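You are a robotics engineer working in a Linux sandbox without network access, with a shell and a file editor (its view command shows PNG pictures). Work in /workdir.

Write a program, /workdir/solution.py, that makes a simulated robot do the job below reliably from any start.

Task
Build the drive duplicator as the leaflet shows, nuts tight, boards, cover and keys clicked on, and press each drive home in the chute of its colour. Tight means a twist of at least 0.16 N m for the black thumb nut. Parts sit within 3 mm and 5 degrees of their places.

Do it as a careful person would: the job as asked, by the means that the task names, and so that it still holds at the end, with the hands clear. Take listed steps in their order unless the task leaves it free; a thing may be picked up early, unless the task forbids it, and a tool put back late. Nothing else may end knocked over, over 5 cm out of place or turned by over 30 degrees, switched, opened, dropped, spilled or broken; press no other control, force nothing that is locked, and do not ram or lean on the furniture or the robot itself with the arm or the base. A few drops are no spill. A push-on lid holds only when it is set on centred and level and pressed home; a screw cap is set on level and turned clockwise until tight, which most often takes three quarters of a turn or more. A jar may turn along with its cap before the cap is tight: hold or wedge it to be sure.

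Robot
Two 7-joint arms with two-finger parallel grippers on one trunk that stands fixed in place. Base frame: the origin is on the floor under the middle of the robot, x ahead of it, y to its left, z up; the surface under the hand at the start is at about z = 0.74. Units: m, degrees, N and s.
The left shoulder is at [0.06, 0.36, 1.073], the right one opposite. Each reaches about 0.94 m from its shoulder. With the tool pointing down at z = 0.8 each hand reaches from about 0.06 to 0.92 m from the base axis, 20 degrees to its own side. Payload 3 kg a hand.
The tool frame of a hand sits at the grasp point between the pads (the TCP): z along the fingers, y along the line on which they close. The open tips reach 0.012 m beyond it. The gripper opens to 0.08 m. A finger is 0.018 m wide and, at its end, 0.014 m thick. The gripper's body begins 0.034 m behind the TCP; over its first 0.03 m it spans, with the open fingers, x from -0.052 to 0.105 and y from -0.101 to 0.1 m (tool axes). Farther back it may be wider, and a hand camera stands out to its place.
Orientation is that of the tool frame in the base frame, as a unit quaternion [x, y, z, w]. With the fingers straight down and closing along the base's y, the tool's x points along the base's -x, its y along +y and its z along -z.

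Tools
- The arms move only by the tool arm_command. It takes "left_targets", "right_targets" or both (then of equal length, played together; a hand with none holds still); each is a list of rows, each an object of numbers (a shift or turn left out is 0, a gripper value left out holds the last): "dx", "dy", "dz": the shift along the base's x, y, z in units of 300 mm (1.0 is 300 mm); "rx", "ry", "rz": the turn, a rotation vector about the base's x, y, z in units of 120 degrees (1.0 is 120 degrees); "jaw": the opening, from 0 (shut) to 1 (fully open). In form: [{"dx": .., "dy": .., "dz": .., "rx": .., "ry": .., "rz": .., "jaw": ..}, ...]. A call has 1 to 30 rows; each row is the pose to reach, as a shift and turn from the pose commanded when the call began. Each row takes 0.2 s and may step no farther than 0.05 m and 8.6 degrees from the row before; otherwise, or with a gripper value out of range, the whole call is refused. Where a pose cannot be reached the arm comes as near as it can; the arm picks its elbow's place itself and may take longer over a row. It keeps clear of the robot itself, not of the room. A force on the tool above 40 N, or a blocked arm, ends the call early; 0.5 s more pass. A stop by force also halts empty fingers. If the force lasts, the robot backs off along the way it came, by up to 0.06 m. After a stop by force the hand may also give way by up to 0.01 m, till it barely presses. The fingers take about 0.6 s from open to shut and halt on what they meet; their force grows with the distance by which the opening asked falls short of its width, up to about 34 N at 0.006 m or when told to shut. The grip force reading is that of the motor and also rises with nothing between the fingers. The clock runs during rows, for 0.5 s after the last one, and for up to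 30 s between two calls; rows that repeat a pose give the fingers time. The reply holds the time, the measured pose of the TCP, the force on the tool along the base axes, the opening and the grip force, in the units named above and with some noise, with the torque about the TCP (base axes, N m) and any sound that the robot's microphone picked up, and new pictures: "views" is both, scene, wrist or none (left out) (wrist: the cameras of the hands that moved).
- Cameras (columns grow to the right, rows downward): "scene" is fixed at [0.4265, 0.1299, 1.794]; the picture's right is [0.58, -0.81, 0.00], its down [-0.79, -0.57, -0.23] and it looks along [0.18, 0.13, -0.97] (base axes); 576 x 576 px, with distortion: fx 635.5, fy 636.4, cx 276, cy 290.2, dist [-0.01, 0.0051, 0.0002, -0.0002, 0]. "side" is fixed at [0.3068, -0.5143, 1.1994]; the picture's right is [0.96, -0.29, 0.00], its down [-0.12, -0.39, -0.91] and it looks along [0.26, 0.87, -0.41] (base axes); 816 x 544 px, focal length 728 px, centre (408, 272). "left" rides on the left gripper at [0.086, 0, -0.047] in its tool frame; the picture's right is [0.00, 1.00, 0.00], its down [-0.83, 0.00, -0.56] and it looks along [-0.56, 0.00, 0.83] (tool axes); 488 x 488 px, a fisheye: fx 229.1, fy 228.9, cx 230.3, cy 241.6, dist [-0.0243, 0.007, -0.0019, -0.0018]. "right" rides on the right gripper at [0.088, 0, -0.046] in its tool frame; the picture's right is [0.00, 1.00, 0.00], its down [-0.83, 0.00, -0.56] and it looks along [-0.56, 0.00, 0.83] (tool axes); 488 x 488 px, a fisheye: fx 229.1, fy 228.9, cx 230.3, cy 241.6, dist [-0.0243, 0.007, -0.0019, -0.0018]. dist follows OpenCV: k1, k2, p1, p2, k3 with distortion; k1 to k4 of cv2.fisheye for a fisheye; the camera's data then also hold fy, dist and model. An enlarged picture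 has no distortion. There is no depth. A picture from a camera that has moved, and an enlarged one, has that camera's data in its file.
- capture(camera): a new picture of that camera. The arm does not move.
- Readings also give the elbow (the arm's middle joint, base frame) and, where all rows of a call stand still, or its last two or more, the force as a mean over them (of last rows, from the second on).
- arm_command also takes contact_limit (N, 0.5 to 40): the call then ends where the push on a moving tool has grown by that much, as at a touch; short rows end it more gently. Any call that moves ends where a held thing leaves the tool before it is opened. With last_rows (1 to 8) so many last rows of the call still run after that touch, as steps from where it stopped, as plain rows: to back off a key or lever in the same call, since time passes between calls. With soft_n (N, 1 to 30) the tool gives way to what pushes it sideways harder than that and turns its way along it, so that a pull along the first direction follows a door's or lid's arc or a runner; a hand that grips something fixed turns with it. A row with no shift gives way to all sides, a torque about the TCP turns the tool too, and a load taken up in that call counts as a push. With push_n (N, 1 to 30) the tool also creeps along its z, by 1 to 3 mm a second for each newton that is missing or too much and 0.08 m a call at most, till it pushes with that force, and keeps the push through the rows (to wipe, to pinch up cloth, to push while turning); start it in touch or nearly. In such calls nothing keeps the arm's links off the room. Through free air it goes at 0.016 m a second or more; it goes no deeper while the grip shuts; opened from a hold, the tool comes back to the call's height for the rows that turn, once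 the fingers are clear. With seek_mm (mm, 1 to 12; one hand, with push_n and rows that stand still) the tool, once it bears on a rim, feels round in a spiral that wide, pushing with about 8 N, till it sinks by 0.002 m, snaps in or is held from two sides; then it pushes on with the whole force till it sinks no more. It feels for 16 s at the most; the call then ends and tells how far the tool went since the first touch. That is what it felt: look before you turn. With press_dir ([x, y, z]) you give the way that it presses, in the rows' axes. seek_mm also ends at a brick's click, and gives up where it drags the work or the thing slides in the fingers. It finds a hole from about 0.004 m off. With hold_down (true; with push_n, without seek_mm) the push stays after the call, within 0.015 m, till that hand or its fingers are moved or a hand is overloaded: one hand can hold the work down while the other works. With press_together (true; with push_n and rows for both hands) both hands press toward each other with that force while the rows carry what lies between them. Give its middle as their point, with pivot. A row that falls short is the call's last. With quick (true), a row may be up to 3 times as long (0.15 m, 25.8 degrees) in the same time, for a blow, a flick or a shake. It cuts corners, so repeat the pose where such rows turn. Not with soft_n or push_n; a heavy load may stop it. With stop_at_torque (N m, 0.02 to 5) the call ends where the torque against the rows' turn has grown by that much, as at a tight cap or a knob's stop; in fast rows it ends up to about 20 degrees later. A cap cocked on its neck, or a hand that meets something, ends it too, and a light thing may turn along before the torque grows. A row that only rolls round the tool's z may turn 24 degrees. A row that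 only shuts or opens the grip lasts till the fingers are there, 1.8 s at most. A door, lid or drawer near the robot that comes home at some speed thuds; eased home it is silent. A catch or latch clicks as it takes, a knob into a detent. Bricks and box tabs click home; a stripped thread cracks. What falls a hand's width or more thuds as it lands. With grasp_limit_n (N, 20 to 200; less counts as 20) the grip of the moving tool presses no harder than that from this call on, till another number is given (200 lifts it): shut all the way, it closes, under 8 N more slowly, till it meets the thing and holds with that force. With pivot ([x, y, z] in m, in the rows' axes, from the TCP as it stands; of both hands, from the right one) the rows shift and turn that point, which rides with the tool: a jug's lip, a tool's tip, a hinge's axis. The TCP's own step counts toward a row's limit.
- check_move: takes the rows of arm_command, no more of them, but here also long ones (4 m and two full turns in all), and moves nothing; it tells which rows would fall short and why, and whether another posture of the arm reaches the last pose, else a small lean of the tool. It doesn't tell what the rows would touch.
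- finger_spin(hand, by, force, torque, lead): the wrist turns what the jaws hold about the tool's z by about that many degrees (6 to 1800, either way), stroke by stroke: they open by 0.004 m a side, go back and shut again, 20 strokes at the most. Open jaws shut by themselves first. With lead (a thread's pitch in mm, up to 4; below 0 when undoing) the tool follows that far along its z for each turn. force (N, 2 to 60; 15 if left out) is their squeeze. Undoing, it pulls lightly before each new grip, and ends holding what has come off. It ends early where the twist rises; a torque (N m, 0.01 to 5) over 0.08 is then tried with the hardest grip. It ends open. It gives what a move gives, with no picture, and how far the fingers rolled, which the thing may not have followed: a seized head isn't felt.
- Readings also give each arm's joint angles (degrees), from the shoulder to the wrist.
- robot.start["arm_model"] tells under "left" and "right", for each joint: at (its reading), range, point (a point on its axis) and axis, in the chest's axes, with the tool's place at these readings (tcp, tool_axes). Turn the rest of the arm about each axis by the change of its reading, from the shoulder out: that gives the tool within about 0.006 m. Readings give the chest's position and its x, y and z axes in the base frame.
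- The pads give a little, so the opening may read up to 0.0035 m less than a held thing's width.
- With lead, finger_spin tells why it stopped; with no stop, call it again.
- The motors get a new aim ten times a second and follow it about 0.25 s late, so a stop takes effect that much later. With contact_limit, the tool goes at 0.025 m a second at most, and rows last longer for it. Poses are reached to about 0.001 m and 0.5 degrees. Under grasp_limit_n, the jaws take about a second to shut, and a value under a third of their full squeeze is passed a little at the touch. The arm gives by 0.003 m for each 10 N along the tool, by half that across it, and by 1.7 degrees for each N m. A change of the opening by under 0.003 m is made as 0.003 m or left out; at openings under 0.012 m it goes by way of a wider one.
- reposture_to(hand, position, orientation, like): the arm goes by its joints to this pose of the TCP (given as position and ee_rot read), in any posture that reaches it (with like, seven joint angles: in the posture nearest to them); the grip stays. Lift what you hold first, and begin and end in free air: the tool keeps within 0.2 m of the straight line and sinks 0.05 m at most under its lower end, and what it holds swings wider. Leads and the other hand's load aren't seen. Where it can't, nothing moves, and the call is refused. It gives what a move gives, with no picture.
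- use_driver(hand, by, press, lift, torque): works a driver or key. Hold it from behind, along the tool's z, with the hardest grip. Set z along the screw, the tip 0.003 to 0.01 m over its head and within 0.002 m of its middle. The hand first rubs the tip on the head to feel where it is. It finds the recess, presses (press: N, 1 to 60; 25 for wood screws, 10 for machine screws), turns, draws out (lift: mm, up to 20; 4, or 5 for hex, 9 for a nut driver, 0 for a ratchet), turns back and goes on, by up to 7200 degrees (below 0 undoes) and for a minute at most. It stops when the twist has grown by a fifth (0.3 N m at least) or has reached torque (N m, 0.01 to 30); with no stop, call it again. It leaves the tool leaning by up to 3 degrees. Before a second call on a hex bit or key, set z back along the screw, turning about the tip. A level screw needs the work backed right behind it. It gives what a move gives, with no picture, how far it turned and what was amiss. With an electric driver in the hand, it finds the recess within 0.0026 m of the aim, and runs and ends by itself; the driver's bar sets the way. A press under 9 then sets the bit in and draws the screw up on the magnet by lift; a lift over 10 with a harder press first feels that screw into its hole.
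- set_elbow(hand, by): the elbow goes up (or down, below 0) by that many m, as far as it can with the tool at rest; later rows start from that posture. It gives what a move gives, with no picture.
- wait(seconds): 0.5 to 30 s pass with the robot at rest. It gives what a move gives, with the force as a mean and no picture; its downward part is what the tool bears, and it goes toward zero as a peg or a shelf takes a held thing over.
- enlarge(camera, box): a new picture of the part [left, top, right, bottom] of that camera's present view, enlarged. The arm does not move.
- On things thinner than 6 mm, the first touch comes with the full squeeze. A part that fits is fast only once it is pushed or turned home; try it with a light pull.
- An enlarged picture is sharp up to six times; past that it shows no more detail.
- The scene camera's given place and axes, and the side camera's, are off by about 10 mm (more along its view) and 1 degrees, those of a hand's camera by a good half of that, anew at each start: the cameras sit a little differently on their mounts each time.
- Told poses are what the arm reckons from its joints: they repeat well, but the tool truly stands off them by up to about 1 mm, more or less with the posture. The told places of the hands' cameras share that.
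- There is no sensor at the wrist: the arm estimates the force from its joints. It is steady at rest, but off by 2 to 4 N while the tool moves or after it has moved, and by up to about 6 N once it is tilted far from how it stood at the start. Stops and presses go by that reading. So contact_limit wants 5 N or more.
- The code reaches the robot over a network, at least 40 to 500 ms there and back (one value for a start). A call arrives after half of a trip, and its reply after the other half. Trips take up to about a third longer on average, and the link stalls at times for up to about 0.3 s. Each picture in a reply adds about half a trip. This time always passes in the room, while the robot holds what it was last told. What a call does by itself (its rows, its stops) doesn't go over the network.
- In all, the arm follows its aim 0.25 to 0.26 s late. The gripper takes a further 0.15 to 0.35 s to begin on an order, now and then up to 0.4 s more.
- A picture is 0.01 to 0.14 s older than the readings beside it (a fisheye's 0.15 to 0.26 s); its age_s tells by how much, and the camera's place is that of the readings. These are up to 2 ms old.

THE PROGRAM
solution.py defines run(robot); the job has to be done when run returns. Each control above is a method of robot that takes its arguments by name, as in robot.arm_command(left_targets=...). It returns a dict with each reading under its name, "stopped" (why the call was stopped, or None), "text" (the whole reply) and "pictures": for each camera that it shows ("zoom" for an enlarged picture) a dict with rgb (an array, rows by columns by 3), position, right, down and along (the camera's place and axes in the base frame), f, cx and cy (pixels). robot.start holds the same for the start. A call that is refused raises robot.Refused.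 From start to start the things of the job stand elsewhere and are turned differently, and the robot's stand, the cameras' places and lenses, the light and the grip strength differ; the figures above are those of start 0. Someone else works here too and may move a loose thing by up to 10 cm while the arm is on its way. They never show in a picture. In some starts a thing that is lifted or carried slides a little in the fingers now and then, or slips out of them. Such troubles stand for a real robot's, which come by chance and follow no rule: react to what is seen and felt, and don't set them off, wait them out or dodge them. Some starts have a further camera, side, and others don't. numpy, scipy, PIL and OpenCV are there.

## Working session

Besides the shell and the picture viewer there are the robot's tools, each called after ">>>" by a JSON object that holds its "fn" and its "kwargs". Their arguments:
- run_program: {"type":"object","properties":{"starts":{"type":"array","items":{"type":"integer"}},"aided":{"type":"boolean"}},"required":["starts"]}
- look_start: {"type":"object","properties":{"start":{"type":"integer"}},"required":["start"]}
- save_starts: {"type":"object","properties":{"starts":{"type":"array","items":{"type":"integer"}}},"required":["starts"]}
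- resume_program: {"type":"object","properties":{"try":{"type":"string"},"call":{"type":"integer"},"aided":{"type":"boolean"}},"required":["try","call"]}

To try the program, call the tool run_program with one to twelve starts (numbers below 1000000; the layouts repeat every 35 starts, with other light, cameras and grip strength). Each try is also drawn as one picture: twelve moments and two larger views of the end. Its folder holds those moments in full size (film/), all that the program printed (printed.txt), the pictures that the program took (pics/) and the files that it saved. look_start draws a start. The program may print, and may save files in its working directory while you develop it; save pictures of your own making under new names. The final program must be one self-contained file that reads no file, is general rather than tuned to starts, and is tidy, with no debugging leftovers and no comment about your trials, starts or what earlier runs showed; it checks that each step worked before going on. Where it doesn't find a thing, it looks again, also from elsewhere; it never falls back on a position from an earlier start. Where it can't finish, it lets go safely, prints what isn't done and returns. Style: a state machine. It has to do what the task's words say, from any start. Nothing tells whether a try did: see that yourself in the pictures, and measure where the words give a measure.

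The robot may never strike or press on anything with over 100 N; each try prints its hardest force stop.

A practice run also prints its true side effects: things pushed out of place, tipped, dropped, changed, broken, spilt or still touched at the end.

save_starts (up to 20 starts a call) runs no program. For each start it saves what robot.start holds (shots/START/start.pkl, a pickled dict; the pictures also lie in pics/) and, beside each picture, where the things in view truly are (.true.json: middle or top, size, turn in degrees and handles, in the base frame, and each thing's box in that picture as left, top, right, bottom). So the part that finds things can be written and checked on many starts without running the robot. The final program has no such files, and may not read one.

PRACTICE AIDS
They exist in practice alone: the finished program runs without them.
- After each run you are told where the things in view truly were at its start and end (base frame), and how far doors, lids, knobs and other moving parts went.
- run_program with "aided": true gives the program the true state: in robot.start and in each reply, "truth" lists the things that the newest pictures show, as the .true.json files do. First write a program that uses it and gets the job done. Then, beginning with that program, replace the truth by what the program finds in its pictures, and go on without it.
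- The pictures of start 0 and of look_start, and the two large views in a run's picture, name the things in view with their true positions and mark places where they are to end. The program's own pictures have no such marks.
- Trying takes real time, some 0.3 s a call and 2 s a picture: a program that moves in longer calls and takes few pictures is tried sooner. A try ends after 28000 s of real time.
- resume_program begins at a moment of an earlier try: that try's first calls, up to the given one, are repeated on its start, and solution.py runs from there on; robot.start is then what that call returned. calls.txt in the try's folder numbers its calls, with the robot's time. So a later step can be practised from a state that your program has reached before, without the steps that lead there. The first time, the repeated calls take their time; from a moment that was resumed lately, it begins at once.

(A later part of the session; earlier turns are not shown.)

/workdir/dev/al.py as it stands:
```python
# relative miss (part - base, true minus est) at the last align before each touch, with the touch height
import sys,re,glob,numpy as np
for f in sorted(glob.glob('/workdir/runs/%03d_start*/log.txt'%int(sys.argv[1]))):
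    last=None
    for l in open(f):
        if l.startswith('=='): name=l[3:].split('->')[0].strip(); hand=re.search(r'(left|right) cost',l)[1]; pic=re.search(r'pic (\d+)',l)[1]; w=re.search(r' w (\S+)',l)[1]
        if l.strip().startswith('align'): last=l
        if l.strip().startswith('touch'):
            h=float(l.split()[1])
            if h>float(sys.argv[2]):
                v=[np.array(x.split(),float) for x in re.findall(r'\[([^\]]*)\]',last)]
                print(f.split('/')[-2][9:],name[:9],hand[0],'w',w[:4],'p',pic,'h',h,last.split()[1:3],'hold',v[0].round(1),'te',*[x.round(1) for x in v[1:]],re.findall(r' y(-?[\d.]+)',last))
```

>>> {"fn": "run_program", "kwargs": {"starts": [35,37,38,39,40,42,43], "aided": true}}

```text
start 35: the program ran to its end; ended at 1750 s after 1622 calls; force stops 0; side effects: none; picture: runs/032_start35/film.png
truly, at the start (base frame, m): duplicator base middle [0.637, 0.275, 0.759], turned -87.0 degrees; orange drive chute middle [0.751, 0.283, 0.766], turned -90.0 degrees; teal drive chute middle [0.825, 0.225, 0.766], turned -85.0 degrees; clamp bar middle [0.414, 0.524, 0.747], turned 52.0 degrees; clamp bar middle [0.467, 0.417, 0.747], turned 78.0 degrees; connector board middle [0.458, 0.033, 0.747], turned 11.0 degrees; target drive middle [0.674, 0.072, 0.817], turned -119.0 degrees; connector board middle [0.565, -0.017, 0.747], turned -179.0 degrees; source drive middle [0.719, 0.047, 0.817], turned -119.0 degrees; black thumb nut middle [0.832, 0.089, 0.746], turned -109.0 degrees; black thumb nut middle [0.453, 0.143, 0.746], turned 93.0 degrees; switch board middle [0.844, 0.598, 0.751], turned 48.0 degrees; display module middle [0.449, 0.277, 0.748], turned 18.0 degrees; switch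 cover middle [0.596, 0.556, 0.748], turned 84.0 degrees; white key cap middle [0.529, 0.225, 0.746], turned 67.0 degrees; red key cap middle [0.688, 0.42, 0.746], turned -158.0 degrees
truly, at the end (base frame, m): duplicator base middle [0.637, 0.275, 0.759], turned -87.0 degrees; orange drive chute middle [0.642, 0.276, 0.776], turned -87.0 degrees; teal drive chute middle [0.836, 0.231, 0.757], turned -90.0 degrees; clamp bar middle [0.414, 0.524, 0.747], turned 52.0 degrees; clamp bar middle [0.467, 0.417, 0.747], turned 78.0 degrees; connector board middle [0.686, 0.278, 0.757], turned -87.0 degrees; target drive middle [0.674, 0.072, 0.817], turned -119.0 degrees; connector board middle [0.642, 0.276, 0.757], turned -87.0 degrees; source drive middle [0.719, 0.047, 0.817], turned -119.0 degrees; black thumb nut middle [0.832, 0.089, 0.746], turned -109.0 degrees; black thumb nut middle [0.453, 0.143, 0.746], turned 93.0 degrees; switch board middle [0.844, 0.598, 0.751], turned 48.0 degrees; display module middle [0.449, 0.277, 0.748], turned 18.0 degrees; switch cover middle [0.596, 0.556, 0.748], turned 84.0 degrees; white key cap middle [0.529, 0.225, 0.746], turned 67.0 degrees; red key cap middle [0.688, 0.42, 0.746], turned -158.0 degrees
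Stopped: no way was found to fit the teal chute
Not done: teal chute, left clamp bar, right clamp bar, left thumb nut, right thumb nut, switch board, display, cover, white key, red key, yellow key, teal drive, orange drive

start 37: the program ran to its end; ended at 1728 s after 1152 calls; force stops 0; side effects: none; picture: runs/032_start37/film.png
truly, at the start (base frame, m): duplicator base middle [0.66, 0.135, 0.759], turned -94.0 degrees; orange drive chute middle [0.809, 0.097, 0.766], turned -83.0 degrees; teal drive chute middle [0.871, 0.102, 0.766], turned -90.0 degrees; clamp bar middle [0.86, 0.41, 0.747], turned -99.0 degrees; clamp bar middle [0.793, 0.249, 0.747], turned 149.0 degrees; connector board middle [0.557, -0.074, 0.747], turned -166.0 degrees; target drive middle [0.816, -0.09, 0.817], turned -83.0 degrees; connector board middle [0.821, -0.216, 0.747], turned -79.0 degrees; source drive middle [0.868, -0.083, 0.817], turned -83.0 degrees; black thumb nut middle [0.641, -0.069, 0.746], turned -179.0 degrees; black thumb nut middle [0.505, 0.1, 0.746], turned 31.0 degrees; switch board middle [0.487, 0.408, 0.751], turned -178.0 degrees; display module middle [0.458, 0.344, 0.748], turned -176.0 degrees; switch cover middle [0.629, 0.355, 0.748], turned -106.0 degrees; white key cap middle [0.77, 0.322, 0.746], turned -93.0 degrees; red key cap middle [0.514, 0.221, 0.746], turned 166.0 degrees
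truly, at the end (base frame, m): duplicator base middle [0.661, 0.135, 0.759], turned -94.0 degrees; orange drive chute middle [0.666, 0.135, 0.776], turned -94.0 degrees; teal drive chute middle [0.71, 0.131, 0.776], turned -94.0 degrees; clamp bar middle [0.694, 0.22, 0.758], turned 86.0 degrees; clamp bar middle [0.682, 0.045, 0.758], turned -94.0 degrees; connector board middle [0.666, 0.134, 0.757], turned -94.0 degrees; target drive middle [0.666, 0.134, 0.832], turned -94.0 degrees; connector board middle [0.71, 0.131, 0.757], turned -94.0 degrees; source drive middle [0.71, 0.131, 0.832], turned -94.0 degrees; black thumb nut middle [0.694, 0.22, 0.772], turned -152.0 degrees; black thumb nut middle [0.682, 0.045, 0.772], turned 79.0 degrees; switch board middle [0.614, 0.138, 0.761], turned -94.0 degrees; display module middle [0.617, 0.172, 0.767], turned 86.0 degrees; switch cover middle [0.614, 0.138, 0.758], turned -94.0 degrees; white key cap middle [0.614, 0.136, 0.773], turned -78.0 degrees; red key cap middle [0.612, 0.112, 0.773], turned -137.0 degrees

start 38: the program ran to its end; ended at 1505 s after 1166 calls; force stops 0; side effects: none; picture: runs/032_start38/film.png
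truly, at the start (base frame, m): duplicator base middle [0.628, 0.144, 0.759], turned 98.0 degrees; orange drive chute middle [0.767, 0.166, 0.766], turned -98.0 degrees; teal drive chute middle [0.835, 0.192, 0.766], turned -91.0 degrees; clamp bar middle [0.646, 0.307, 0.747], turned 111.0 degrees; clamp bar middle [0.413, 0.336, 0.747], turned 164.0 degrees; connector board middle [0.49, 0.084, 0.747], turned 89.0 degrees; target drive middle [0.759, -0.028, 0.817], turned -84.0 degrees; connector board middle [0.465, -0.116, 0.747], turned -73.0 degrees; source drive middle [0.811, -0.023, 0.817], turned -84.0 degrees; black thumb nut middle [0.678, -0.032, 0.746], turned 41.0 degrees; black thumb nut middle [0.388, 0.053, 0.746], turned 99.0 degrees; switch board middle [0.576, 0.426, 0.751], turned 11.0 degrees; display module middle [0.655, 0.532, 0.748], turned -170.0 degrees; switch cover middle [0.433, 0.266, 0.748], turned 1.0 degrees; white key cap middle [0.813, 0.333, 0.746], turned -114.0 degrees; red key cap middle [0.735, 0.345, 0.746], turned 131.0 degrees
truly, at the end (base frame, m): duplicator base middle [0.625, 0.143, 0.759], turned 98.0 degrees; orange drive chute middle [0.62, 0.142, 0.776], turned -82.0 degrees; teal drive chute middle [0.576, 0.137, 0.776], turned 98.0 degrees; clamp bar middle [0.61, 0.052, 0.758], turned 96.0 degrees; clamp bar middle [0.587, 0.226, 0.758], turned 97.0 degrees; connector board middle [0.576, 0.136, 0.757], turned 97.0 degrees; target drive middle [0.619, 0.142, 0.832], turned 98.0 degrees; connector board middle [0.619, 0.142, 0.757], turned 98.0 degrees; source drive middle [0.576, 0.137, 0.833], turned 98.0 degrees; black thumb nut middle [0.586, 0.226, 0.772], turned -83.0 degrees; black thumb nut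 middle [0.609, 0.052, 0.772], turned 45.0 degrees; switch board middle [0.671, 0.149, 0.761], turned 98.0 degrees; display module middle [0.676, 0.115, 0.767], turned 98.0 degrees; switch cover middle [0.671, 0.149, 0.758], turned 98.0 degrees; white key cap middle [0.671, 0.151, 0.773], turned 177.0 degrees; red key cap middle [0.668, 0.175, 0.773], turned 108.0 degrees

start 39: the program ran to its end; ended at 1607 s after 1215 calls; force stops 0; side effects: none; picture: runs/032_start39/film.png
truly, at the start (base frame, m): duplicator base middle [0.608, 0.104, 0.759], turned -19.0 degrees; orange drive chute middle [0.789, 0.085, 0.766], turned -104.0 degrees; teal drive chute middle [0.876, 0.079, 0.766], turned -85.0 degrees; clamp bar middle [0.608, 0.262, 0.747], turned 82.0 degrees; clamp bar middle [0.81, 0.299, 0.747], turned 66.0 degrees; connector board middle [0.683, -0.182, 0.747], turned -171.0 degrees; target drive middle [0.804, -0.098, 0.817], turned -90.0 degrees; connector board middle [0.46, -0.189, 0.747], turned 175.0 degrees; source drive middle [0.856, -0.098, 0.817], turned -90.0 degrees; black thumb nut middle [0.413, 0.022, 0.746], turned -73.0 degrees; black thumb nut middle [0.608, -0.078, 0.746], turned 95.0 degrees; switch board middle [0.459, 0.356, 0.751], turned -47.0 degrees; display module middle [0.682, 0.315, 0.748], turned 142.0 degrees; switch cover middle [0.636, 0.414, 0.748], turned -138.0 degrees; white key cap middle [0.853, 0.461, 0.746], turned 129.0 degrees; red key cap middle [0.583, 0.326, 0.746], turned -135.0 degrees
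truly, at the end (base frame, m): duplicator base middle [0.608, 0.105, 0.759], turned -19.0 degrees; orange drive chute middle [0.61, 0.109, 0.776], turned -19.0 degrees; teal drive chute middle [0.624, 0.15, 0.776], turned 161.0 degrees; clamp bar middle [0.7, 0.101, 0.758], turned 160.0 degrees; clamp bar middle [0.535, 0.159, 0.758], turned -18.0 degrees; connector board middle [0.624, 0.151, 0.757], turned -19.0 degrees; target drive middle [0.61, 0.109, 0.832], turned -20.0 degrees; connector board middle [0.61, 0.109, 0.757], turned -19.0 degrees; source drive middle [0.624, 0.151, 0.832], turned -19.0 degrees; black thumb nut middle [0.7, 0.101, 0.772], turned -102.0 degrees; black thumb nut middle [0.534, 0.159, 0.772], turned 157.0 degrees; switch board middle [0.593, 0.06, 0.761], turned -19.0 degrees; display module middle [0.561, 0.071, 0.767], turned 161.0 degrees; switch cover middle [0.593, 0.06, 0.758], turned -19.0 degrees; white key cap middle [0.595, 0.06, 0.773], turned 51.0 degrees; red key cap middle [0.617, 0.052, 0.773], turned 70.0 degrees

start 40: the program ran to its end; ended at 3285 s after 1802 calls; force stops 0; side effects: none; picture: runs/032_start40/film.png
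truly, at the start (base frame, m): duplicator base middle [0.641, 0.149, 0.759], turned -90.0 degrees; orange drive chute middle [0.762, 0.149, 0.766], turned -94.0 degrees; teal drive chute middle [0.823, 0.151, 0.766], turned -90.0 degrees; clamp bar middle [0.585, 0.337, 0.747], turned 101.0 degrees; clamp bar middle [0.846, 0.517, 0.747], turned 85.0 degrees; connector board middle [0.402, 0.13, 0.747], turned -132.0 degrees; target drive middle [0.706, -0.034, 0.817], turned -89.0 degrees; connector board middle [0.539, -0.049, 0.747], turned 62.0 degrees; source drive middle [0.758, -0.033, 0.817], turned -89.0 degrees; black thumb nut middle [0.574, -0.128, 0.746], turned 127.0 degrees; black thumb nut middle [0.453, -0.03, 0.746], turned -180.0 degrees; switch board middle [0.582, 0.442, 0.751], turned 90.0 degrees; display module middle [0.414, 0.444, 0.748], turned -133.0 degrees; switch cover middle [0.434, 0.289, 0.748], turned -142.0 degrees; white key cap middle [0.737, 0.421, 0.746], turned -175.0 degrees; red key cap middle [0.524, 0.447, 0.746], turned 87.0 degrees
truly, at the end (base frame, m): duplicator base middle [0.64, 0.149, 0.759], turned -89.0 degrees; orange drive chute middle [0.645, 0.149, 0.776], turned -89.0 degrees; teal drive chute middle [0.689, 0.151, 0.776], turned -89.0 degrees; clamp bar middle [0.665, 0.237, 0.758], turned 91.0 degrees; clamp bar middle [0.846, 0.517, 0.747], turned 85.0 degrees; connector board middle [0.645, 0.15, 0.757], turned -89.0 degrees; target drive middle [0.385, -0.24, 0.813], turned -135.0 degrees; connector board middle [0.689, 0.15, 0.757], turned -88.0 degrees; source drive middle [0.757, -0.033, 0.817], turned -89.0 degrees; black thumb nut middle [0.574, -0.128, 0.746], turned 127.0 degrees; black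 thumb nut middle [0.453, -0.03, 0.746], turned -180.0 degrees; switch board middle [0.582, 0.442, 0.751], turned 90.0 degrees; display module middle [0.414, 0.444, 0.748], turned -133.0 degrees; switch cover middle [0.434, 0.289, 0.748], turned -142.0 degrees; white key cap middle [0.737, 0.421, 0.746], turned -175.0 degrees; red key cap middle [0.524, 0.447, 0.746], turned 87.0 degrees
Stopped: no way was found to fit the right clamp bar
Not done: right clamp bar, left thumb nut, right thumb nut, switch board, display, cover, white key, red key, yellow key, teal drive, orange drive

start 42: the program ran to its end; ended at 1621 s after 1115 calls; force stops 0; side effects: none; picture: runs/032_start42/film.png
truly, at the start (base frame, m): duplicator base middle [0.674, 0.193, 0.759], turned -85.0 degrees; orange drive chute middle [0.798, 0.163, 0.766], turned -85.0 degrees; teal drive chute middle [0.867, 0.147, 0.766], turned -87.0 degrees; clamp bar middle [0.498, 0.19, 0.747], turned -101.0 degrees; clamp bar middle [0.86, 0.356, 0.747], turned 21.0 degrees; connector board middle [0.649, -0.054, 0.747], turned 50.0 degrees; target drive middle [0.772, -0.059, 0.817], turned -76.0 degrees; connector board middle [0.534, 0.016, 0.747], turned 57.0 degrees; source drive middle [0.822, -0.047, 0.817], turned -76.0 degrees; black thumb nut middle [0.782, -0.197, 0.746], turned 63.0 degrees; black thumb nut middle [0.524, 0.131, 0.746], turned 0.0 degrees; switch board middle [0.907, 0.479, 0.751], turned -116.0 degrees; display module middle [0.8, 0.439, 0.748], turned 16.0 degrees; switch cover middle [0.619, 0.41, 0.748], turned 51.0 degrees; white key cap middle [0.712, 0.38, 0.746], turned 131.0 degrees; red key cap middle [0.785, 0.337, 0.746],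 turned -177.0 degrees
truly, at the end (base frame, m): duplicator base middle [0.674, 0.193, 0.759], turned -85.0 degrees; orange drive chute middle [0.679, 0.193, 0.776], turned -85.0 degrees; teal drive chute middle [0.723, 0.196, 0.776], turned -85.0 degrees; clamp bar middle [0.694, 0.283, 0.758], turned -86.0 degrees; clamp bar middle [0.707, 0.107, 0.758], turned 94.0 degrees; connector board middle [0.723, 0.197, 0.757], turned -86.0 degrees; target drive middle [0.679, 0.193, 0.832], turned -86.0 degrees; connector board middle [0.679, 0.193, 0.757], turned -85.0 degrees; source drive middle [0.723, 0.197, 0.832], turned -85.0 degrees; black thumb nut middle [0.708, 0.107, 0.772], turned -94.0 degrees; black thumb nut middle [0.694, 0.283, 0.772], turned -66.0 degrees; switch board middle [0.627, 0.189, 0.761], turned -86.0 degrees; display module middle [0.625, 0.223, 0.767], turned -86.0 degrees; switch cover middle [0.627, 0.189, 0.758], turned -86.0 degrees; white key cap middle [0.627, 0.187, 0.773], turned 150.0 degrees; red key cap middle [0.629, 0.163, 0.773], turned -130.0 degrees

start 43: the program ran to its end; ended at 1508 s after 1071 calls; force stops 0; side effects: none; picture: runs/032_start43/film.png
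truly, at the start (base frame, m): duplicator base middle [0.653, 0.116, 0.759], turned -99.0 degrees; orange drive chute middle [0.784, 0.086, 0.766], turned -93.0 degrees; teal drive chute middle [0.859, 0.11, 0.766], turned -81.0 degrees; clamp bar middle [0.839, 0.278, 0.747], turned -81.0 degrees; clamp bar middle [0.827, 0.44, 0.747], turned 133.0 degrees; connector board middle [0.497, -0.116, 0.747], turned -178.0 degrees; target drive middle [0.817, -0.121, 0.817], turned -75.0 degrees; connector board middle [0.67, -0.134, 0.747], turned -125.0 degrees; source drive middle [0.867, -0.107, 0.817], turned -75.0 degrees; black thumb nut middle [0.632, -0.05, 0.746], turned 25.0 degrees; black thumb nut middle [0.711, -0.053, 0.746], turned -20.0 degrees; switch board middle [0.544, 0.427, 0.751], turned -91.0 degrees; display module middle [0.67, 0.264, 0.748], turned 25.0 degrees; switch cover middle [0.718, 0.327, 0.748], turned -170.0 degrees; white key cap middle [0.511, 0.089, 0.746], turned -167.0 degrees; red key cap middle [0.589, 0.26, 0.746], turned -53.0 degrees
truly, at the end (base frame, m): duplicator base middle [0.652, 0.117, 0.759], turned -99.0 degrees; orange drive chute middle [0.657, 0.116, 0.776], turned -99.0 degrees; teal drive chute middle [0.701, 0.11, 0.776], turned -99.0 degrees; clamp bar middle [0.667, 0.026, 0.758], turned 81.0 degrees; clamp bar middle [0.692, 0.2, 0.758], turned 80.0 degrees; connector board middle [0.657, 0.116, 0.757], turned -99.0 degrees; target drive middle [0.657, 0.116, 0.832], turned -99.0 degrees; connector board middle [0.701, 0.11, 0.757], turned -98.0 degrees; source drive middle [0.701, 0.11, 0.832], turned -99.0 degrees; black thumb nut middle [0.666, 0.026, 0.772], turned 31.0 degrees; black thumb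 nut middle [0.692, 0.2, 0.772], turned -123.0 degrees; switch board middle [0.606, 0.124, 0.761], turned -98.0 degrees; display module middle [0.611, 0.157, 0.767], turned 82.0 degrees; switch cover middle [0.606, 0.124, 0.758], turned -99.0 degrees; white key cap middle [0.606, 0.122, 0.773], turned -162.0 degrees; red key cap middle [0.602, 0.098, 0.773], turned -78.0 degrees
```

```bash
cd /workdir; cat dev/sm.sh; grep -n '!!\|^==' runs/032_start35/log.txt | cut -c1-330 | head -70
```

```text
#!/bin/bash
# usage: sm.sh run start : one line per move and trouble
f=/workdir/runs/$(printf %03d $1)_start$2/log.txt
grep -E "^==|^!!|TROUBLE|passed its limit|blocked|REFUSED" $f | sed -E "s/ +/ /g; s/\[ /[/g; s/ \]/]/g; s/ z \[[^]]*\]//; s/ call .* pic/ p/; s/ t [0-9]+$//; s/ askew 0//; s/ -> /:/; s/ (board|bar)//g; s/thumb //g" | cut -c1-${3:-110}
38:!! face orange drive lead 1.24 pics 0 err [0]
39:!! face teal drive lead 0.58 pics 0 err [0]
40:!! wall 0.696 clutter 8859
41:== connector board -> rear connector board left cost 1.25 w 26.00 at [ 0.  0. 14.] z [ 0.  0. -1.] askew 0 call 161 pic 97 t 441
70:== connector board -> spot left cost 28.36 w 4.20 at [-3. 10. 23.] z [-0.41  0.   -0.91] askew 40 call 197 pic 108 t 503
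82:!! TROUBLE in pick : the connector board did not come up
102:!! examine connector board [568. -12.] 129 -> True connector board z0.1 t0 y128  true [(0, 129.0, 7)] 18s
103:!! after recover: [('connector board', [686, 278, 757], -87.0, 0), ('connector board', [570, -12, 747], 129.0, 0)] missing []
104:== connector board -> spot right cost 11.27 w 26.00 at [ 5.  0. 16.] z [-0.41  0.   -0.91] askew 0 call 256 pic 132 t 566
127:== connector board -> front connector board left cost 1.52 w 26.00 at [ 0.  0. 14.] z [ 0.  0. -1.] askew 0 call 278 pic 134 t 593
139:!! TROUBLE in pick : the fingers did not get hold of the connector board
156:!! examine connector board [484. 113.] 155 -> True connector board z0.1 t0 y-141  true [(0, -141.0, 7)] 21s
157:!! after recover: [('connector board', [686, 278, 757], -87.0, 0), ('connector board', [484, 113, 747], -141.0, 0)] missing []
158:== connector board -> front connector board left cost 3.35 w 26.00 at [-18.   0.  14.] z [ 0.  0. -1.] askew 0 call 334 pic 158 t 649
185:== orange chute -> orange chute left cost 0.29 w 35.00 at [ 0.  0. 48.] z [ 0.  0. -1.] askew 0 call 373 pic 174 t 697
205:== teal chute -> teal chute left cost 2.32 w 4.00 at [-53.   0.  48.] z [ 0.  0. -1.] askew 0 call 404 pic 188 t 735
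214:!! TROUBLE in pick : the teal chute did not come up
240:!! examine teal chute [829. 236.] 270 -> False teal chute z-1.2 t0 y90  true [(90, -90.0, 17)] 24s
241:!! after recover: [('teal drive chute', [836, 231, 757], -90.0, 90)] missing ['teal chute']
242:!! TROUBLE in choose : no way was found to fit the teal chute
265:!! examine teal chute [825. 239.] 353 -> False teal chute z-0.1 t0 y91  true [(90, -90.0, 17)] 24s
266:!! after recover: [('teal drive chute', [836, 231, 757], -90.0, 90)] missing ['teal chute']
267:!! TROUBLE in choose : no way was found to fit the teal chute
281:!! after recover: [('teal drive chute', [836, 231, 757], -90.0, 90)] missing ['teal chute']
282:!! TROUBLE in choose : no way was found to fit the teal chute
297:!! after recover: [('teal drive chute', [836, 231, 757], -90.0, 90)] missing ['teal chute']
298:!! TROUBLE in choose : no way was found to fit the teal chute
313:!! after recover: [('teal drive chute', [836, 231, 757], -90.0, 90)] missing ['teal chute']
314:!! TROUBLE in choose : no way was found to fit the teal chute
340:!! examine teal chute [828. 235.] 676 -> False teal chute z0.9 t0 y90  true [(90, -90.0, 17)] 22s
341:!! after recover: [('teal drive chute', [836, 231, 757], -90.0, 90)] missing ['teal chute']
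342:!! TROUBLE in choose : no way was found to fit the teal chute
355:!! after recover: [('teal drive chute', [836, 231, 757], -90.0, 90)] missing ['teal chute']
356:!! TROUBLE in choose : no way was found to fit the teal chute
372:!! after recover: [('teal drive chute', [836, 231, 757], -90.0, 90)] missing ['teal chute']
373:!! TROUBLE in choose : no way was found to fit the teal chute
388:!! face orange drive lead 1.34 pics 0 err [0]
389:!! after recover: [('teal drive chute', [836, 231, 757], -90.0, 90)] missing ['teal chute']
390:!! TROUBLE in choose : no way was found to fit the teal chute
405:!! after recover: [('teal drive chute', [836, 231, 757], -90.0, 90)] missing ['teal chute']
406:!! TROUBLE in choose : no way was found to fit the teal chute
432:!! examine teal chute [823. 234.] 1079 -> False teal chute z0.2 t1 y90  true [(90, -90.0, 17)] 20s
433:!! after recover: [('teal drive chute', [836, 231, 757], -90.0, 90)] missing ['teal chute']
```

```bash
cd /workdir; grep -n '!!\|^==' runs/032_start40/log.txt | cut -c1-300 | head -70
```

```text
41:!! face teal drive lead 0.46 pics 0 err [0]
42:!! face orange drive lead 0.86 pics 0 err [0]
43:!! wall 0.594 clutter 8148
44:== connector board -> front connector board right cost 1.35 w 26.00 at [ 0.  0. 14.] z [ 0.  0. -1.] askew 0 call 178 pic 108 t 446
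73:== connector board -> rear connector board left cost 2.06 w 26.00 at [ 0.  0. 14.] z [ 0.  0. -1.] askew 0 call 214 pic 119 t 494
111:== orange chute -> orange chute left cost 0.62 w 35.00 at [ 0.  0. 48.] z [ 0.  0. -1.] askew 0 call 263 pic 135 t 563
131:== teal chute -> teal chute left cost 2.39 w 4.00 at [-53.   0.  48.] z [ 0.  0. -1.] askew 0 call 294 pic 149 t 593
157:== clamp bar -> left clamp bar left cost 2.01 w 64.00 at [ 0.  0. 19.] z [ 0.  0. -1.] askew 0 call 330 pic 163 t 640
165:!! TROUBLE in pick : the fingers did not get hold of the clamp bar
178:!! examine clamp bar [676. 455.] 184 -> True clamp bar z-0.4 t0 y1  true [] 28s
179:!! after recover: [('clamp bar', [585, 337, 747], 101.0, 0), ('clamp bar', [846, 517, 747], 85.0, 0)] missing []
180:== clamp bar -> left clamp bar left cost 2.03 w 64.00 at [ 0.  0. 19.] z [ 0.  0. -1.] askew 0 call 378 pic 187 t 718
200:== orange drive -> spot left cost 0.32 w 26.00 at [  0.   0. 138.] z [ 0.  0. -1.] askew 0 call 402 pic 194 t 767
220:== clamp bar -> spot left cost 21.47 w 20.00 at [ 0.  2. 20.] z [-0.   -0.21 -0.98] askew 20 call 422 pic 197 t 803
229:!! TROUBLE in pick : the fingers met something on their way down to the clamp bar
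242:!! examine clamp bar [677. 455.] 218 -> True clamp bar/L1 z-0.3 t0 y1  true [] 29s
243:!! after recover: [('clamp bar', [665, 237, 758], 91.0, 0), ('clamp bar', [846, 517, 747], 85.0, 0)] missing []
244:== clamp bar/L1 -> spot left cost 7.01 w 64.00 at [ 5. -0. 16.] z [-0.45  0.   -0.89] askew 0 call 471 pic 221 t 894
252:!! TROUBLE in sight : the clamp bar is not where it was
263:!! examine clamp bar/L1 [677. 456.] 242 -> False clamp bar/L1 z0.2 t0 y1  true [] 29s
264:!! examine clamp bar/L0 [900. 392.] 245 -> True clamp bar/L0 z0.0 t0 y86  true [] 0s
265:!! after recover: [('clamp bar', [665, 237, 758], 91.0, 0), ('clamp bar', [846, 517, 747], 85.0, 0)] missing []
266:!! TROUBLE in choose : no way was found to fit the right clamp bar
277:!! examine clamp bar/L1 [715.  10.] 265 -> False clamp bar/L1 z0.0 t0 y91  true [] 28s
284:!! examine clamp bar/L1 [666. 241.] 268 -> False clamp bar z-0.1 t0 y-89  true [(0, 91.0, 18)] 26s
291:!! examine clamp bar/L0 [706.  -8.] 271 -> False clamp bar/L1 z0.0 t0 y-179  true [] 23s
298:!! examine clamp bar [599.  57.] 274 -> True clamp bar z1.2 t0 y91  true [] 26s
299:!! after recover: [] missing []
300:== clamp bar -> spot right cost 30.12 w 20.00 at [ 0.  2. 20.] z [-0.   -0.21 -0.98] askew 20 call 594 pic 277 t 1256
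311:!! TROUBLE in pick : the fingers met something on their way down to the clamp bar
326:!! examine clamp bar/L0 [712.  23.] 298 -> True clamp bar/L0 z9.5 t0 y91 P true [] 32s
327:!! after recover: [('clamp bar', [665, 237, 758], 91.0, 0), ('clamp bar', [846, 517, 747], 85.0, 0)] missing []
328:!! TROUBLE in choose : no way was found to fit the right clamp bar
338:!! examine clamp bar/L1 [715.  11.] 321 -> False clamp bar/L0 z-0.0 t0 y91  true [] 22s
345:!! examine clamp bar/L0 [666. 244.] 324 -> False clamp bar z0.0 t0 y-89  true [(0, 91.0, 18)] 24s
356:!! examine clamp bar/L0 [720.  21.] 327 -> False clamp bar/L0 z-0.0 t0 y93  true [] 25s
363:!! examine clamp bar [596. 241.] 330 -> False clamp bar z-0.0 t0 y92  true [] 23s
385:!! examine clamp bar/L0 [712.  62.] 393 -> False clamp bar/L1 z-0.3 t0 y-179  true [] 39s
392:!! examine clamp bar/L1 [663. 242.] 396 -> False clamp bar z-0.2 t0 y-89  true [(0, 91.0, 18)] 26s
403:!! examine clamp bar/L0 [715.  20.] 399 -> False clamp bar z0.1 t0 y-89  true [] 30s
410:!! examine clamp bar/L0 [596. 247.] 402 -> False clamp bar z0.0 t0 y-89  true [] 21s
411:!! after recover: [] missing ['clamp bar']
412:!! TROUBLE in choose : no way was found to fit the right clamp bar
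424:!! examine clamp bar/L0 [572.  77.] 425 -> False clamp bar z-0.0 t1 y1  true [] 28s
431:!! examine clamp bar/L1 [669. 245.] 428 -> False clamp bar z0.3 t0 y-89  true [(0, 91.0, 18)] 25s
442:!! examine clamp bar/L0 [712.  64.] 431 -> False clamp bar/L0 z0.1 t0 y-179  true [] 27s
449:!! examine clamp bar [594. 239.] 434 -> False clamp bar/L1 z-0.2 t0 y91  true [] 20s
468:!! examine clamp bar/L0 [572.  76.] 497 -> False clamp bar/L0 z-0.0 t1 y1  true [] 31s
475:!! examine clamp bar [601.  56.] 500 -> False clamp bar z0.8 t0 y91  true [] 19s
486:!! examine clamp bar/L0 [713.  65.] 503 -> False clamp bar/L0 z-0.1 t0 y-179  true [] 25s
493:!! examine clamp bar/L0 [596. 249.] 506 -> False clamp bar/L1 z-0.0 t0 y91  true [] 20s
494:!! after recover: [] missing ['clamp bar']
495:!! TROUBLE in choose : no way was found to fit the right clamp bar
508:!! examine clamp bar/L0 [689. -15.] 529 -> False clamp bar/L1 z-0.2 t0 y-179  true [] 26s
515:!! examine clamp bar/L1 [666. 242.] 532 -> False clamp bar z-0.3 t0 y91  true [(0, 91.0, 18)] 22s
522:!! examine clamp bar/L1 [715.  13.] 535 -> False clamp bar/L0 z-0.1 t0 y91  true [] 18s
529:!! examine clamp bar/L0 [598. 245.] 538 -> False clamp bar z0.3 t0 y91  true [] 19s
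552:!! examine clamp bar/L0 [714.  75.] 601 -> False clamp bar/L0 z-0.0 t0 y179  true [] 38s
564:!! examine clamp bar/L0 [618. 163.] 604 -> False clamp bar/L0 z-0.1 t0 y1  true [] 28s
573:!! examine clamp bar/L0 [686. -12.] 607 -> False clamp bar z0.5 t0 y1  true [] 23s
584:!! examine clamp bar [600.  55.] 610 -> False clamp bar z0.1 t0 y91  true [] 26s
585:!! after recover: [] missing ['clamp bar']
586:!! TROUBLE in choose : no way was found to fit the right clamp bar
599:!! examine clamp bar/L0 [717.  19.] 633 -> False clamp bar z-0.1 t0 y-90  true [] 28s
606:!! examine clamp bar/L0 [572.  78.] 636 -> False clamp bar/L0 z0.1 t1 y-179  true [] 23s
614:!! examine clamp bar/L1 [881. 292.] 639 -> False clamp bar/L0 z0.0 t0 y-1  true [] 20s
622:!! examine clamp bar [598. 241.] 642 -> False clamp bar/L1 z-0.4 t0 y91  true [] 26s
644:!! examine clamp bar/L0 [711.  63.] 705 -> False clamp bar/L1 z-0.3 t0 y-179  true [] 46s
651:!! examine clamp bar/L1 [664. 243.] 708 -> False clamp bar z0.3 t0 y92  true [(0, 91.0, 18)] 26s
658:!! examine clamp bar/L0 [567. 214.] 711 -> False clamp bar/L1 z-0.1 t0 y1  true [] 24s
```

```bash
cd /workdir; sed -n '70,103p;104,158p;205,216p' runs/032_start35/log.txt | cut -c1-260
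```

```text
== connector board -> spot left cost 28.36 w 4.20 at [-3. 10. 23.] z [-0.41  0.   -0.91] askew 40 call 197 pic 108 t 503
   #198 247.0 l repo  [686.2 276.  910.3] F [ 2.1 -1.6  0.2] w30.1 g0 
   #199 248.9 l repo  [627.5 124.8 910.2] F [ 2.2  0.9 -0.7] w30.1 g0 
   #200 251.3 l repo  [568.5 -26.9 910.2] F [ 2.1  0.2 -1.1] w30.1 g0 
   #201 252.4 l repo  [568.6 -26.5 867.4] F [ 1.6  0.2 -0.6] w30.1 g0 
   #202 253.6 l arm_  [568.6 -26.5 867.3] F [ 1.7  0.2 -0.7] w30.1 g0 
  sight 0.98 0.67 true-est [-1.2  0.8 -0.9] y0.3 foot0.0
  level true-est [-1.1  0.7 -0.6] y0.3 foot0.0 inB [287.8 -87.2   0. ] y-92.0
   #204 255.0 l arm_  [567.6 -25.5 867.4] F [ 2.2 -0.7 -0.6] w30.1 g0 
   #205 261.2 l arm_ {'contact_limit': 7.0} [567.9 -25.6 762.8] F [ 2.  -0.9 -0.6] w30.1 g0 
   #206 262.9 l arm_  [568.4 -25.6 764.9] F [ 2.1 -0.8  2.7] w2.9 g34 
   #207 264.2 l arm_  [567.6 -25.4 817.9] F [ 1.8 -2.  -0.7] w0.0 g25  STOP: stopped in row 2 (left hand): the held thing left the tool; the commanded pose is now the 
!! TROUBLE in pick : the connector board did not come up
   #209 266.6 l arm_  [567.5 -25.1 872.7] F [-0.6 -1.5 -0.7] w0.0 g26 
   #211 270.9 l repo  [461.4 110.1 988.6] F [ 3.5 -2.3 -2.2] w0.0 g26 
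   #212 273.0 l repo  [ 355.6  244.9 1103.9] F [ 2.1 -0.5 -0.4] w0.0 g25 
   #213 274.9 l repo  [ 250.1  380.  1219.8] F [ 1.9 -1.6  1.2] w0.0 g26 
   #214 277.9 r repo  [ 363.2 -304.9 1141.9] F [ 1.7  1.5 -1.9] w80.1 g0 
   #215 280.0 r repo  [ 475.1 -130.5 1103.7] F [ 1.9 -0.3 -1.2] w80.1 g0 
   #216 282.6 r repo  [ 588.5   44.1 1066.4] F [ 2.5 -0.1 -0.5] w80.1 g0 
   #228 289.0 r repo  [ 498.3  103.9 1066.4] F [3.2 0.8 0. ] w80.1 g0 
   #240 298.9 r repo  [ 415.6  -91.  1103.7] F [ 4.3  0.8 -1.3] w80.1 g0 
   #241 300.9 r repo  [ 332.6 -285.8 1142.1] F [ 1.5  1.6 -2.6] w80.1 g0 
   #242 303.2 r repo  [ 249.7 -480.3 1180.5] F [ 3.9  0.7 -1.8] w80.1 g0 
   #243 305.2 l repo  [ 366.3  240.3 1117.8] F [1.4 0.8 0.3] w0.0 g25 
   #244 307.7 l repo  [ 481.9  101.3 1016.6] F [3.2 0.5 0.8] w0.0 g26 
   #245 310.2 l repo  [598.  -37.7 913.9] F [ 2.7 -0.9  0.8] w0.0 g26 
   #246 311.8 l arm_  [598.  -37.5 914.2] F [ 2.8 -0.9  0.7] w80.1 g0 
   #249 317.7 l repo  [560.3  27.  914.6] F [ 3.7  0.  -0.4] w80.1 g0 
   #250 318.6 l arm_  [560.2  27.1 914.7] F [ 3.5  0.3 -0.6] w80.1 g0 
   #253 324.7 l repo  [547.6 -47.  914.3] F [ 4.  -0.4 -0.5] w80.1 g0 
   #254 325.7 l arm_  [547.6 -47.  914.4] F [ 4.  -0.3 -0.4] w80.1 g0 
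!! examine connector board [568. -12.] 129 -> True connector board z0.1 t0 y128  true [(0, 129.0, 7)] 18s
!! after recover: [('connector board', [686, 278, 757], -87.0, 0), ('connector board', [570, -12, 747], 129.0, 0)] missing []
== connector board -> spot right cost 11.27 w 26.00 at [ 5.  0. 16.] z [-0.41  0.   -0.91] askew 0 call 256 pic 132 t 566
   #257 334.9 l repo  [ 447.9   94.9 1016.4] F [ 3.2 -0.6  0.8] w80.1 g0 
   #258 336.9 l repo  [ 348.8  237.7 1117.9] F [ 4.3 -1.8  1.2] w80.1 g0 
   #259 339.0 l repo  [ 249.5  379.9 1220.1] F [ 1.7 -1.  -0.1] w80.1 g0 
   #260 341.1 r repo  [ 355.  -323.  1076.8] F [2.8 0.  0.4] w80.1 g0 
   #261 343.2 r repo  [ 461.6 -165.8  974.2] F [ 3.5  0.8 -2.2] w80.1 g0 
   #262 345.0 r repo  [567.2  -8.5 870.3] F [ 3.5  0.3 -2. ] w80.1 g0 
   #263 346.8 r arm_  [567.1  -9.  870.6] F [ 3.7  0.3 -2. ] w35.6 g0 
  sight 1.00 0.54 true-est [2.3 0.2 0.9] y0.7 foot0.0
  level true-est [2.1 0.4 0. ] y0.7 foot0.0 inB [283.1 -81.9   0. ] y-144.0
   #265 348.3 r arm_  [566.4  -9.2 870.7] F [ 3.   0.5 -2.5] w35.6 g0 
   #266 354.9 r arm_ {'contact_limit': 7.0} [566.6  -9.5 756.8] F [2.1 1.4 0.1] w35.6 g0 
   #267 356.4 r arm_  [566.6  -9.6 756.7] F [2.1 1.5 0.1] w25.3 g34 
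   #268 357.8 r arm_  [566.3  -9.2 811.4] F [ 2.6  0.8 -3.5] w25.3 g34 
   #269 360.4 r repo  [566.6  -8.9 949.1] F [ 2.5  1.3 -0.9] w25.3 g35 
   #270 364.0 r repo  [538.3  76.3 949.7] F [ 2.  -0.3 -1.6] w25.3 g34 
   #271 365.7 r repo  [538.6  77.3 775. ] F [ 0.7 -1.  -0.4] w25.3 g34 
  down [-0.4   0.09 -0.51  0.24  0.58  0.13] true-est [ 0.2 -0.4 -1.8] y0.4 foot18.0 inB [ 189.8 -105.1   18. ] y-48.0
   #274 368.4 r arm_  [540.9  77.9 775.4] F [ 0.6 -1.4 -1.7] w25.3 g34 
   #275 370.4 r arm_ {'contact_limit': 7.0} [541.   78.2 756.8] F [ 0.4 -0.2  2.7] w25.3 g34 
   #276 371.9 r arm_  [540.5  77.7 755.1] F [ 0.2 -0.8  1.2] w36.3 g0 
   #277 372.9 r arm_  [539.1  76.9 757.7] F [ 0.6  1.4 -2.9] w36.3 g0 
   #278 374.0 r arm_  [539.2  77.  813.2] F [ 2.5  0.2 -0.6] w36.3 g0 
== connector board -> front connector board left cost 1.52 w 26.00 at [ 0.  0. 14.] z [ 0.  0. -1.] askew 0 call 278 pic 134 t 593
   #279 377.4 r repo  [ 442.8 -107.9  935.4] F [ 2.2  0.7 -1.2] w36.3 g0 
   #280 379.5 r repo  [ 346.5 -293.9 1057.6] F [ 2.4 -1.  -0.9] w36.3 g0 
   #281 382.0 r repo  [ 250.2 -479.9 1179.7] F [ 3.1  0.3 -0.6] w36.3 g0 
   #282 384.0 l repo  [ 395.9  229.5 1038.4] F [ 0.8 -1.4  1.2] w80.1 g0 
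   #283 386.4 l repo  [542.2  79.8 858.7] F [ 1.6 -1.3 -0.1] w80.1 g0 
   #284 388.0 l arm_  [542.1  80.  858.7] F [ 1.5 -0.9 -0.2] w35.9 g0 
  sight 0.94 0.66 true-est [-0.9 -0.2 -0. ] y0.6 foot0.0
  level true-est [-1.1 -0.3 -0.6] y0.6 foot0.0 inB [ 188.9 -103.     0. ] y-47.0
   #286 389.4 l arm_  [543.3  81.  858.9] F [ 1.3 -1.3 -0.4] w35.9 g0 
   #287 395.6 l arm_ {'contact_limit': 7.0} [543.4  80.7 753. ] F [ 1.5 -1.9  0.8] w35.9 g0 
   #288 397.1 l arm_  [543.3  80.6 753. ] F [ 1.6 -1.9  0.8] w0.0 g27 
!! TROUBLE in pick : the fingers did not get hold of the connector board
   #290 399.6 l arm_  [542.6  80.5 808.3] F [ 2.2 -2.3  0.2] w0.0 g27 
   #292 403.4 l repo  [ 396.2  230.  1013.9] F [ 2.5 -0.5 -0.4] w0.0 g26 
   #293 405.5 l repo  [ 249.6  380.3 1220.4] F [ 1.8 -1.2  0.4] w0.0 g27 
   #294 408.9 r repo  [ 372.4 -241.4 1123.2] F [ 4.4 -0.8 -1.5] w36.3 g0 
   #295 412.2 r repo  [ 495.5   -1.3 1065.7] F [ 2.  -0.3 -0.3] w36.3 g0 
   #296 414.3 r arm_  [ 494.9   -1.7 1066. ] F [ 1.5  1.2 -0.5] w79.6 g0 
   #308 421.1 r repo  [ 404.9   58.3 1065.7] F [ 1.6 -0.3 -0.4] w79.6 g0 
   #320 431.7 r repo  [ 327.7 -211.6 1122.3] F [ 2.2  0.8 -1.9] w79.6 g0 
   #321 434.5 r repo  [ 249.3 -480.5 1180. ] F [ 3.3  0.  -1.6] w79.6 g0 
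   #322 437.5 l repo  [ 382.5  233.2 1067.1] F [ 2.8 -0.8 -0.8] w0.0 g26 
   #323 440.8 l repo  [514.6  87.5 914.7] F [ 2.3 -1.3  1.2] w0.0 g26 
   #324 442.4 l arm_  [514.5  87.5 914.8] F [ 2.3 -1.3  1.2] w79.6 g0 
   #327 448.2 l repo  [476.9 152.3 914.7] F [ 0.7 -0.4  0.4] w79.6 g0 
   #328 449.1 l arm_  [476.8 152.2 914.6] F [ 0.5 -0.4  0.4] w79.6 g0 
   #331 455.2 l repo  [463.8  78.7 914.8] F [ 1.7 -0.2 -0.4] w79.6 g0 
   #332 456.2 l arm_  [463.8  78.7 914.7] F [ 1.6  0.  -0.5] w79.6 g0 
!! examine connector board [484. 113.] 155 -> True connector board z0.1 t0 y-141  true [(0, -141.0, 7)] 21s
!! after recover: [('connector board', [686, 278, 757], -87.0, 0), ('connector board', [484, 113, 747], -141.0, 0)] missing []
== connector board -> front connector board left cost 3.35 w 26.00 at [-18.   0.  14.] z [ 0.  0. -1.] askew 0 call 334 pic 158 t 649
== teal chute -> teal chute left cost 2.32 w 4.00 at [-53.   0.  48.] z [ 0.  0. -1.] askew 0 call 404 pic 188 t 735
   #405 545.2 l repo  [821.4 276.8 843.7] F [-0.4 -0.9 -0.3] w39.6 g0 
   #406 546.7 l arm_  [821.3 276.8 843.7] F [-0.5 -0.8  0. ] w14.5 g0 
  sight 1.00 0.00 true-est [-0.3  0.2 -0.3] y0.5 foot0.0
  level true-est [-0.1  0.1 -0.6] y0.5 foot0.0 inB [ 59.8 185.1   0. ] y2.0
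   #409 548.6 l arm_  [821.8 277.8 843.6] F [ 0.  -1.4 -0.8] w14.5 g0 
   #410 552.1 l arm_ {'contact_limit': 7.0} [821.4 278.  789.1] F [ 1.5 -1.4  0.8] w14.5 g0 
   #411 553.8 l arm_  [821.4 278.1 789.2] F [ 1.8 -1.2  0.8] w3.3 g34 
   #412 555.2 l arm_  [821.  278.2 843.9] F [ 3.3 -0.5 -1.7] w0.0 g24  STOP: stopped in row 2 (left hand): the held thing left the tool; the commanded pose is now the 
!! TROUBLE in pick : the teal chute did not come up
   #414 557.8 l arm_  [821.  278.2 898.6] F [ 3.6 -0.5 -0.6] w0.0 g23 
   #416 562.1 l repo  [791.6 293.8 982.1] F [ 3.5 -1.  -0.8] w0.0 g23 
```

```bash
cd /workdir; for s in 37 38 39 42 43; do echo "--- $s"; grep -E '^!!|REFUSED|passed its' runs/032_start$s/log.txt | grep -v '!! face\|!! wall' | cut -c1-220; grep -c '^==' runs/032_start$s/log.txt; done; python3 dev/al.py 32 2.5 | cut -c1-220 | head -30
```

```text
--- 37
20
--- 38
!! TROUBLE in pick : the fingers did not get hold of the clamp bar
!! examine clamp bar [673. 377.] 176 -> True clamp bar z0.1 t0 y107  true [(0, 108.0, 7)] 22s
!! after recover: [('clamp bar', [673, 378, 747], 108.0, 0), ('clamp bar', [413, 336, 747], 164.0, 0)] missing []
   REFUSED reposture_to reposture_to was refused: it found no way there; nothing moved
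20
--- 39
!! TROUBLE in pick : the clamp bar did not come up
!! examine clamp bar [815. 301.] 209 -> True clamp bar z-0.7 t0 y54  true [(0, 55.0, 7)] 25s
!! after recover: [('clamp bar', [701, 101, 758], 161.0, 0), ('clamp bar', [813, 301, 747], 55.0, 0)] missing []
19
--- 42
!! TROUBLE in sight : the connector board is not where it was
!! examine connector board [675.  14.] 125 -> True connector board z0.2 t0 y54  true [(0, 54.0, 7)] 19s
!! after recover: [('connector board', [675, 16, 747], 54.0, 0), ('connector board', [534, 16, 747], 57.0, 0)] missing []
18
--- 43
17
37 teal chut l w 4.00 p 150 h 7.73 ['0.92', '0.78'] hold [-0.5  0.1 -0.4 -0.4  1.   0.1] te [ 0.2 -0.5 -1.2] [-0.1  0.1 -0.8] ['-0.2', '-0.2']
37 red key r w 15.0 p 280 h 3.07 ['1.00', '0.88'] hold [ 0.3  0.1 -0.1  0.1 -3.2  0. ] te [-1.5 -0.2 -0.1] [-0.5  0.6 -0.2] ['0.0', '-0.1']
37 teal driv r w 26.0 p 308 h 38.31 ['0.93', '0.87'] hold [ 1.  -0.5  0.7  0.   0.2  0.4] te [-1.3  2.1 -1.7] [-0.6 -0.   0.3] ['0.7', '-0.2']
38 clamp bar l w 64.0 p 192 h 5.89 ['0.96', '0.87'] hold [-0.4  0.3 -0.5  0.3  0.7  0. ] te [-1.3 -0.1 -0.7] [-0.6  1.4  0.1] ['0.4', '0.5']
38 thumb nut l w 23.5 p 208 h 6.25 ['0.89', '0.91'] hold [ 0.   0.4 -0.   0.3 -0.1 -0. ] te [-1.8  1.7 -0.4] [-0.9  0.3 -0.2] ['0.0', '0.4']
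38 cover l w 39.0 p 245 h 5.85 ['0.98', '0.96'] hold [-0.6  0.4 -0.2  0.2 -0.3  0.1] te [ 1.1  1.1 -0.8] [ 0.2  0.8 -0.5] ['0.5', '-0.2']
38 cover l w 39.0 p 245 h 6.59 ['0.99', '0.93'] hold [-0.6  0.4 -0.2  0.  -0.2  0. ] te [ 1.   0.4 -1.4] [ 0.4  0.6 -0.2] ['0.0', '-0.2']
38 white key l w 15.0 p 279 h 3.5 ['0.97', '0.73'] hold [ 0.4  0.5  0.3  0.5 -1.6  0. ] te [-1.7  0.9 -0.4] [-1.3  0.6 -0.4] ['0.0', '1.0']
38 yellow ke l w 15.0 p 290 h 3.38 ['1.00', '0.69'] hold [-0.1  0.4 -0.5 -0.  -1.7 -0. ] te [-1.   1.1 -0.3] ['0.4']
39 thumb nut r w 23.5 p 222 h 6.78 ['0.97', '0.83'] hold [-0.4  0.1 -0.8 -0.1 -0.2 -0. ] te [ 3.8 -2.   0.3] [ 2.6 -2.1 -0.3] ['0.0', '-0.3']
39 cover l w 39.0 p 281 h 5.17 ['0.93', '0.81'] hold [ 0.6  0.4  0.   0.2 -4.8  0.3] te [-1.4 -0.7 -1. ] [-2.2  0.1  0.1] ['0.7', '0.7']
39 cover l w 39.0 p 281 h 5.28 ['0.98', '0.78'] hold [ 0.5  0.4  0.1  0.  -1.8  0.3] te [-1.2 -1.  -0.5] [-2.1 -0.1  0.1] ['-0.2', '0.7']
39 yellow ke l w 15.0 p 311 h 3.46 ['0.96', '0.79'] hold [ 0.7  0.4  0.3  0.2 -4.   0. ] te [-2.8  1.1 -0.2] ['0.9']
39 white key l w 15.0 p 343 h 4.1 ['0.88', '0.81'] hold [ 0.4  0.3  0.8 -0.3  1.4  0.3] te [-0.6 -0.  -0.8] [-1.7  0.5 -0.1] ['0.0', '0.7']
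40 connector l w 26.0 p 119 h 3.22 ['0.82', '0.83'] hold [ 0.1  0.1  0.1 -0.7  0.2 -0. ] te [-0.6 -1.4 -0.1] [-0.9 -0.7  0.1] ['-0.2', '-0.2']
40 teal chut l w 4.00 p 149 h 8.39 ['0.95', '0.89'] hold [ 0.1  0.5  0.5 -0.1  0.2  0.1] te [ 0.9 -1.  -0.9] [-0.5 -1.1 -0.1] ['-0.4', '-0.2']
42 teal chut l w 4.00 p 170 h 8.29 ['0.89', '0.84'] hold [-0.6  0.2 -0.4 -0.2  1.5  0.4] te [ 0.6 -0.5 -1.5] [ 0.4 -0.8 -0.6] ['0.2', '0.3']
43 clamp bar l w 64.0 p 164 h 27.67 ['0.95', '0.86'] hold [-0.1  0.1 -0.2  0.7 -0.1  1.5] te [ 0.2  0.1 -1. ] [-0.4 -0.4 -0.8] ['1.4', '-0.0']
43 thumb nut l w 23.5 p 186 h 6.86 ['0.83', '0.86'] hold [-0.2  0.2 -0.4 -0.  -0.4 -0. ] te [-0.2  0.  -0.8] [-0.3 -1.5 -1.1] ['0.0', '0.0']
43 teal driv r w 26.0 p 278 h 40.05 ['0.90', '0.82'] hold [2.8 0.5 1.  0.3 4.6 0.6] te [ 1.4  3.1 -2.5] [-0.4  0.6  0.4] ['0.3', '0.1']
43 teal driv r w 26.0 p 278 h 38.79 ['0.92', '0.84'] hold [ 3.2  0.7  1.2 -0.2 -3.5  0.3] te [ 0.8  3.5 -2.6] [-0.8  0.4  0. ] ['0.3', '0.2']
```

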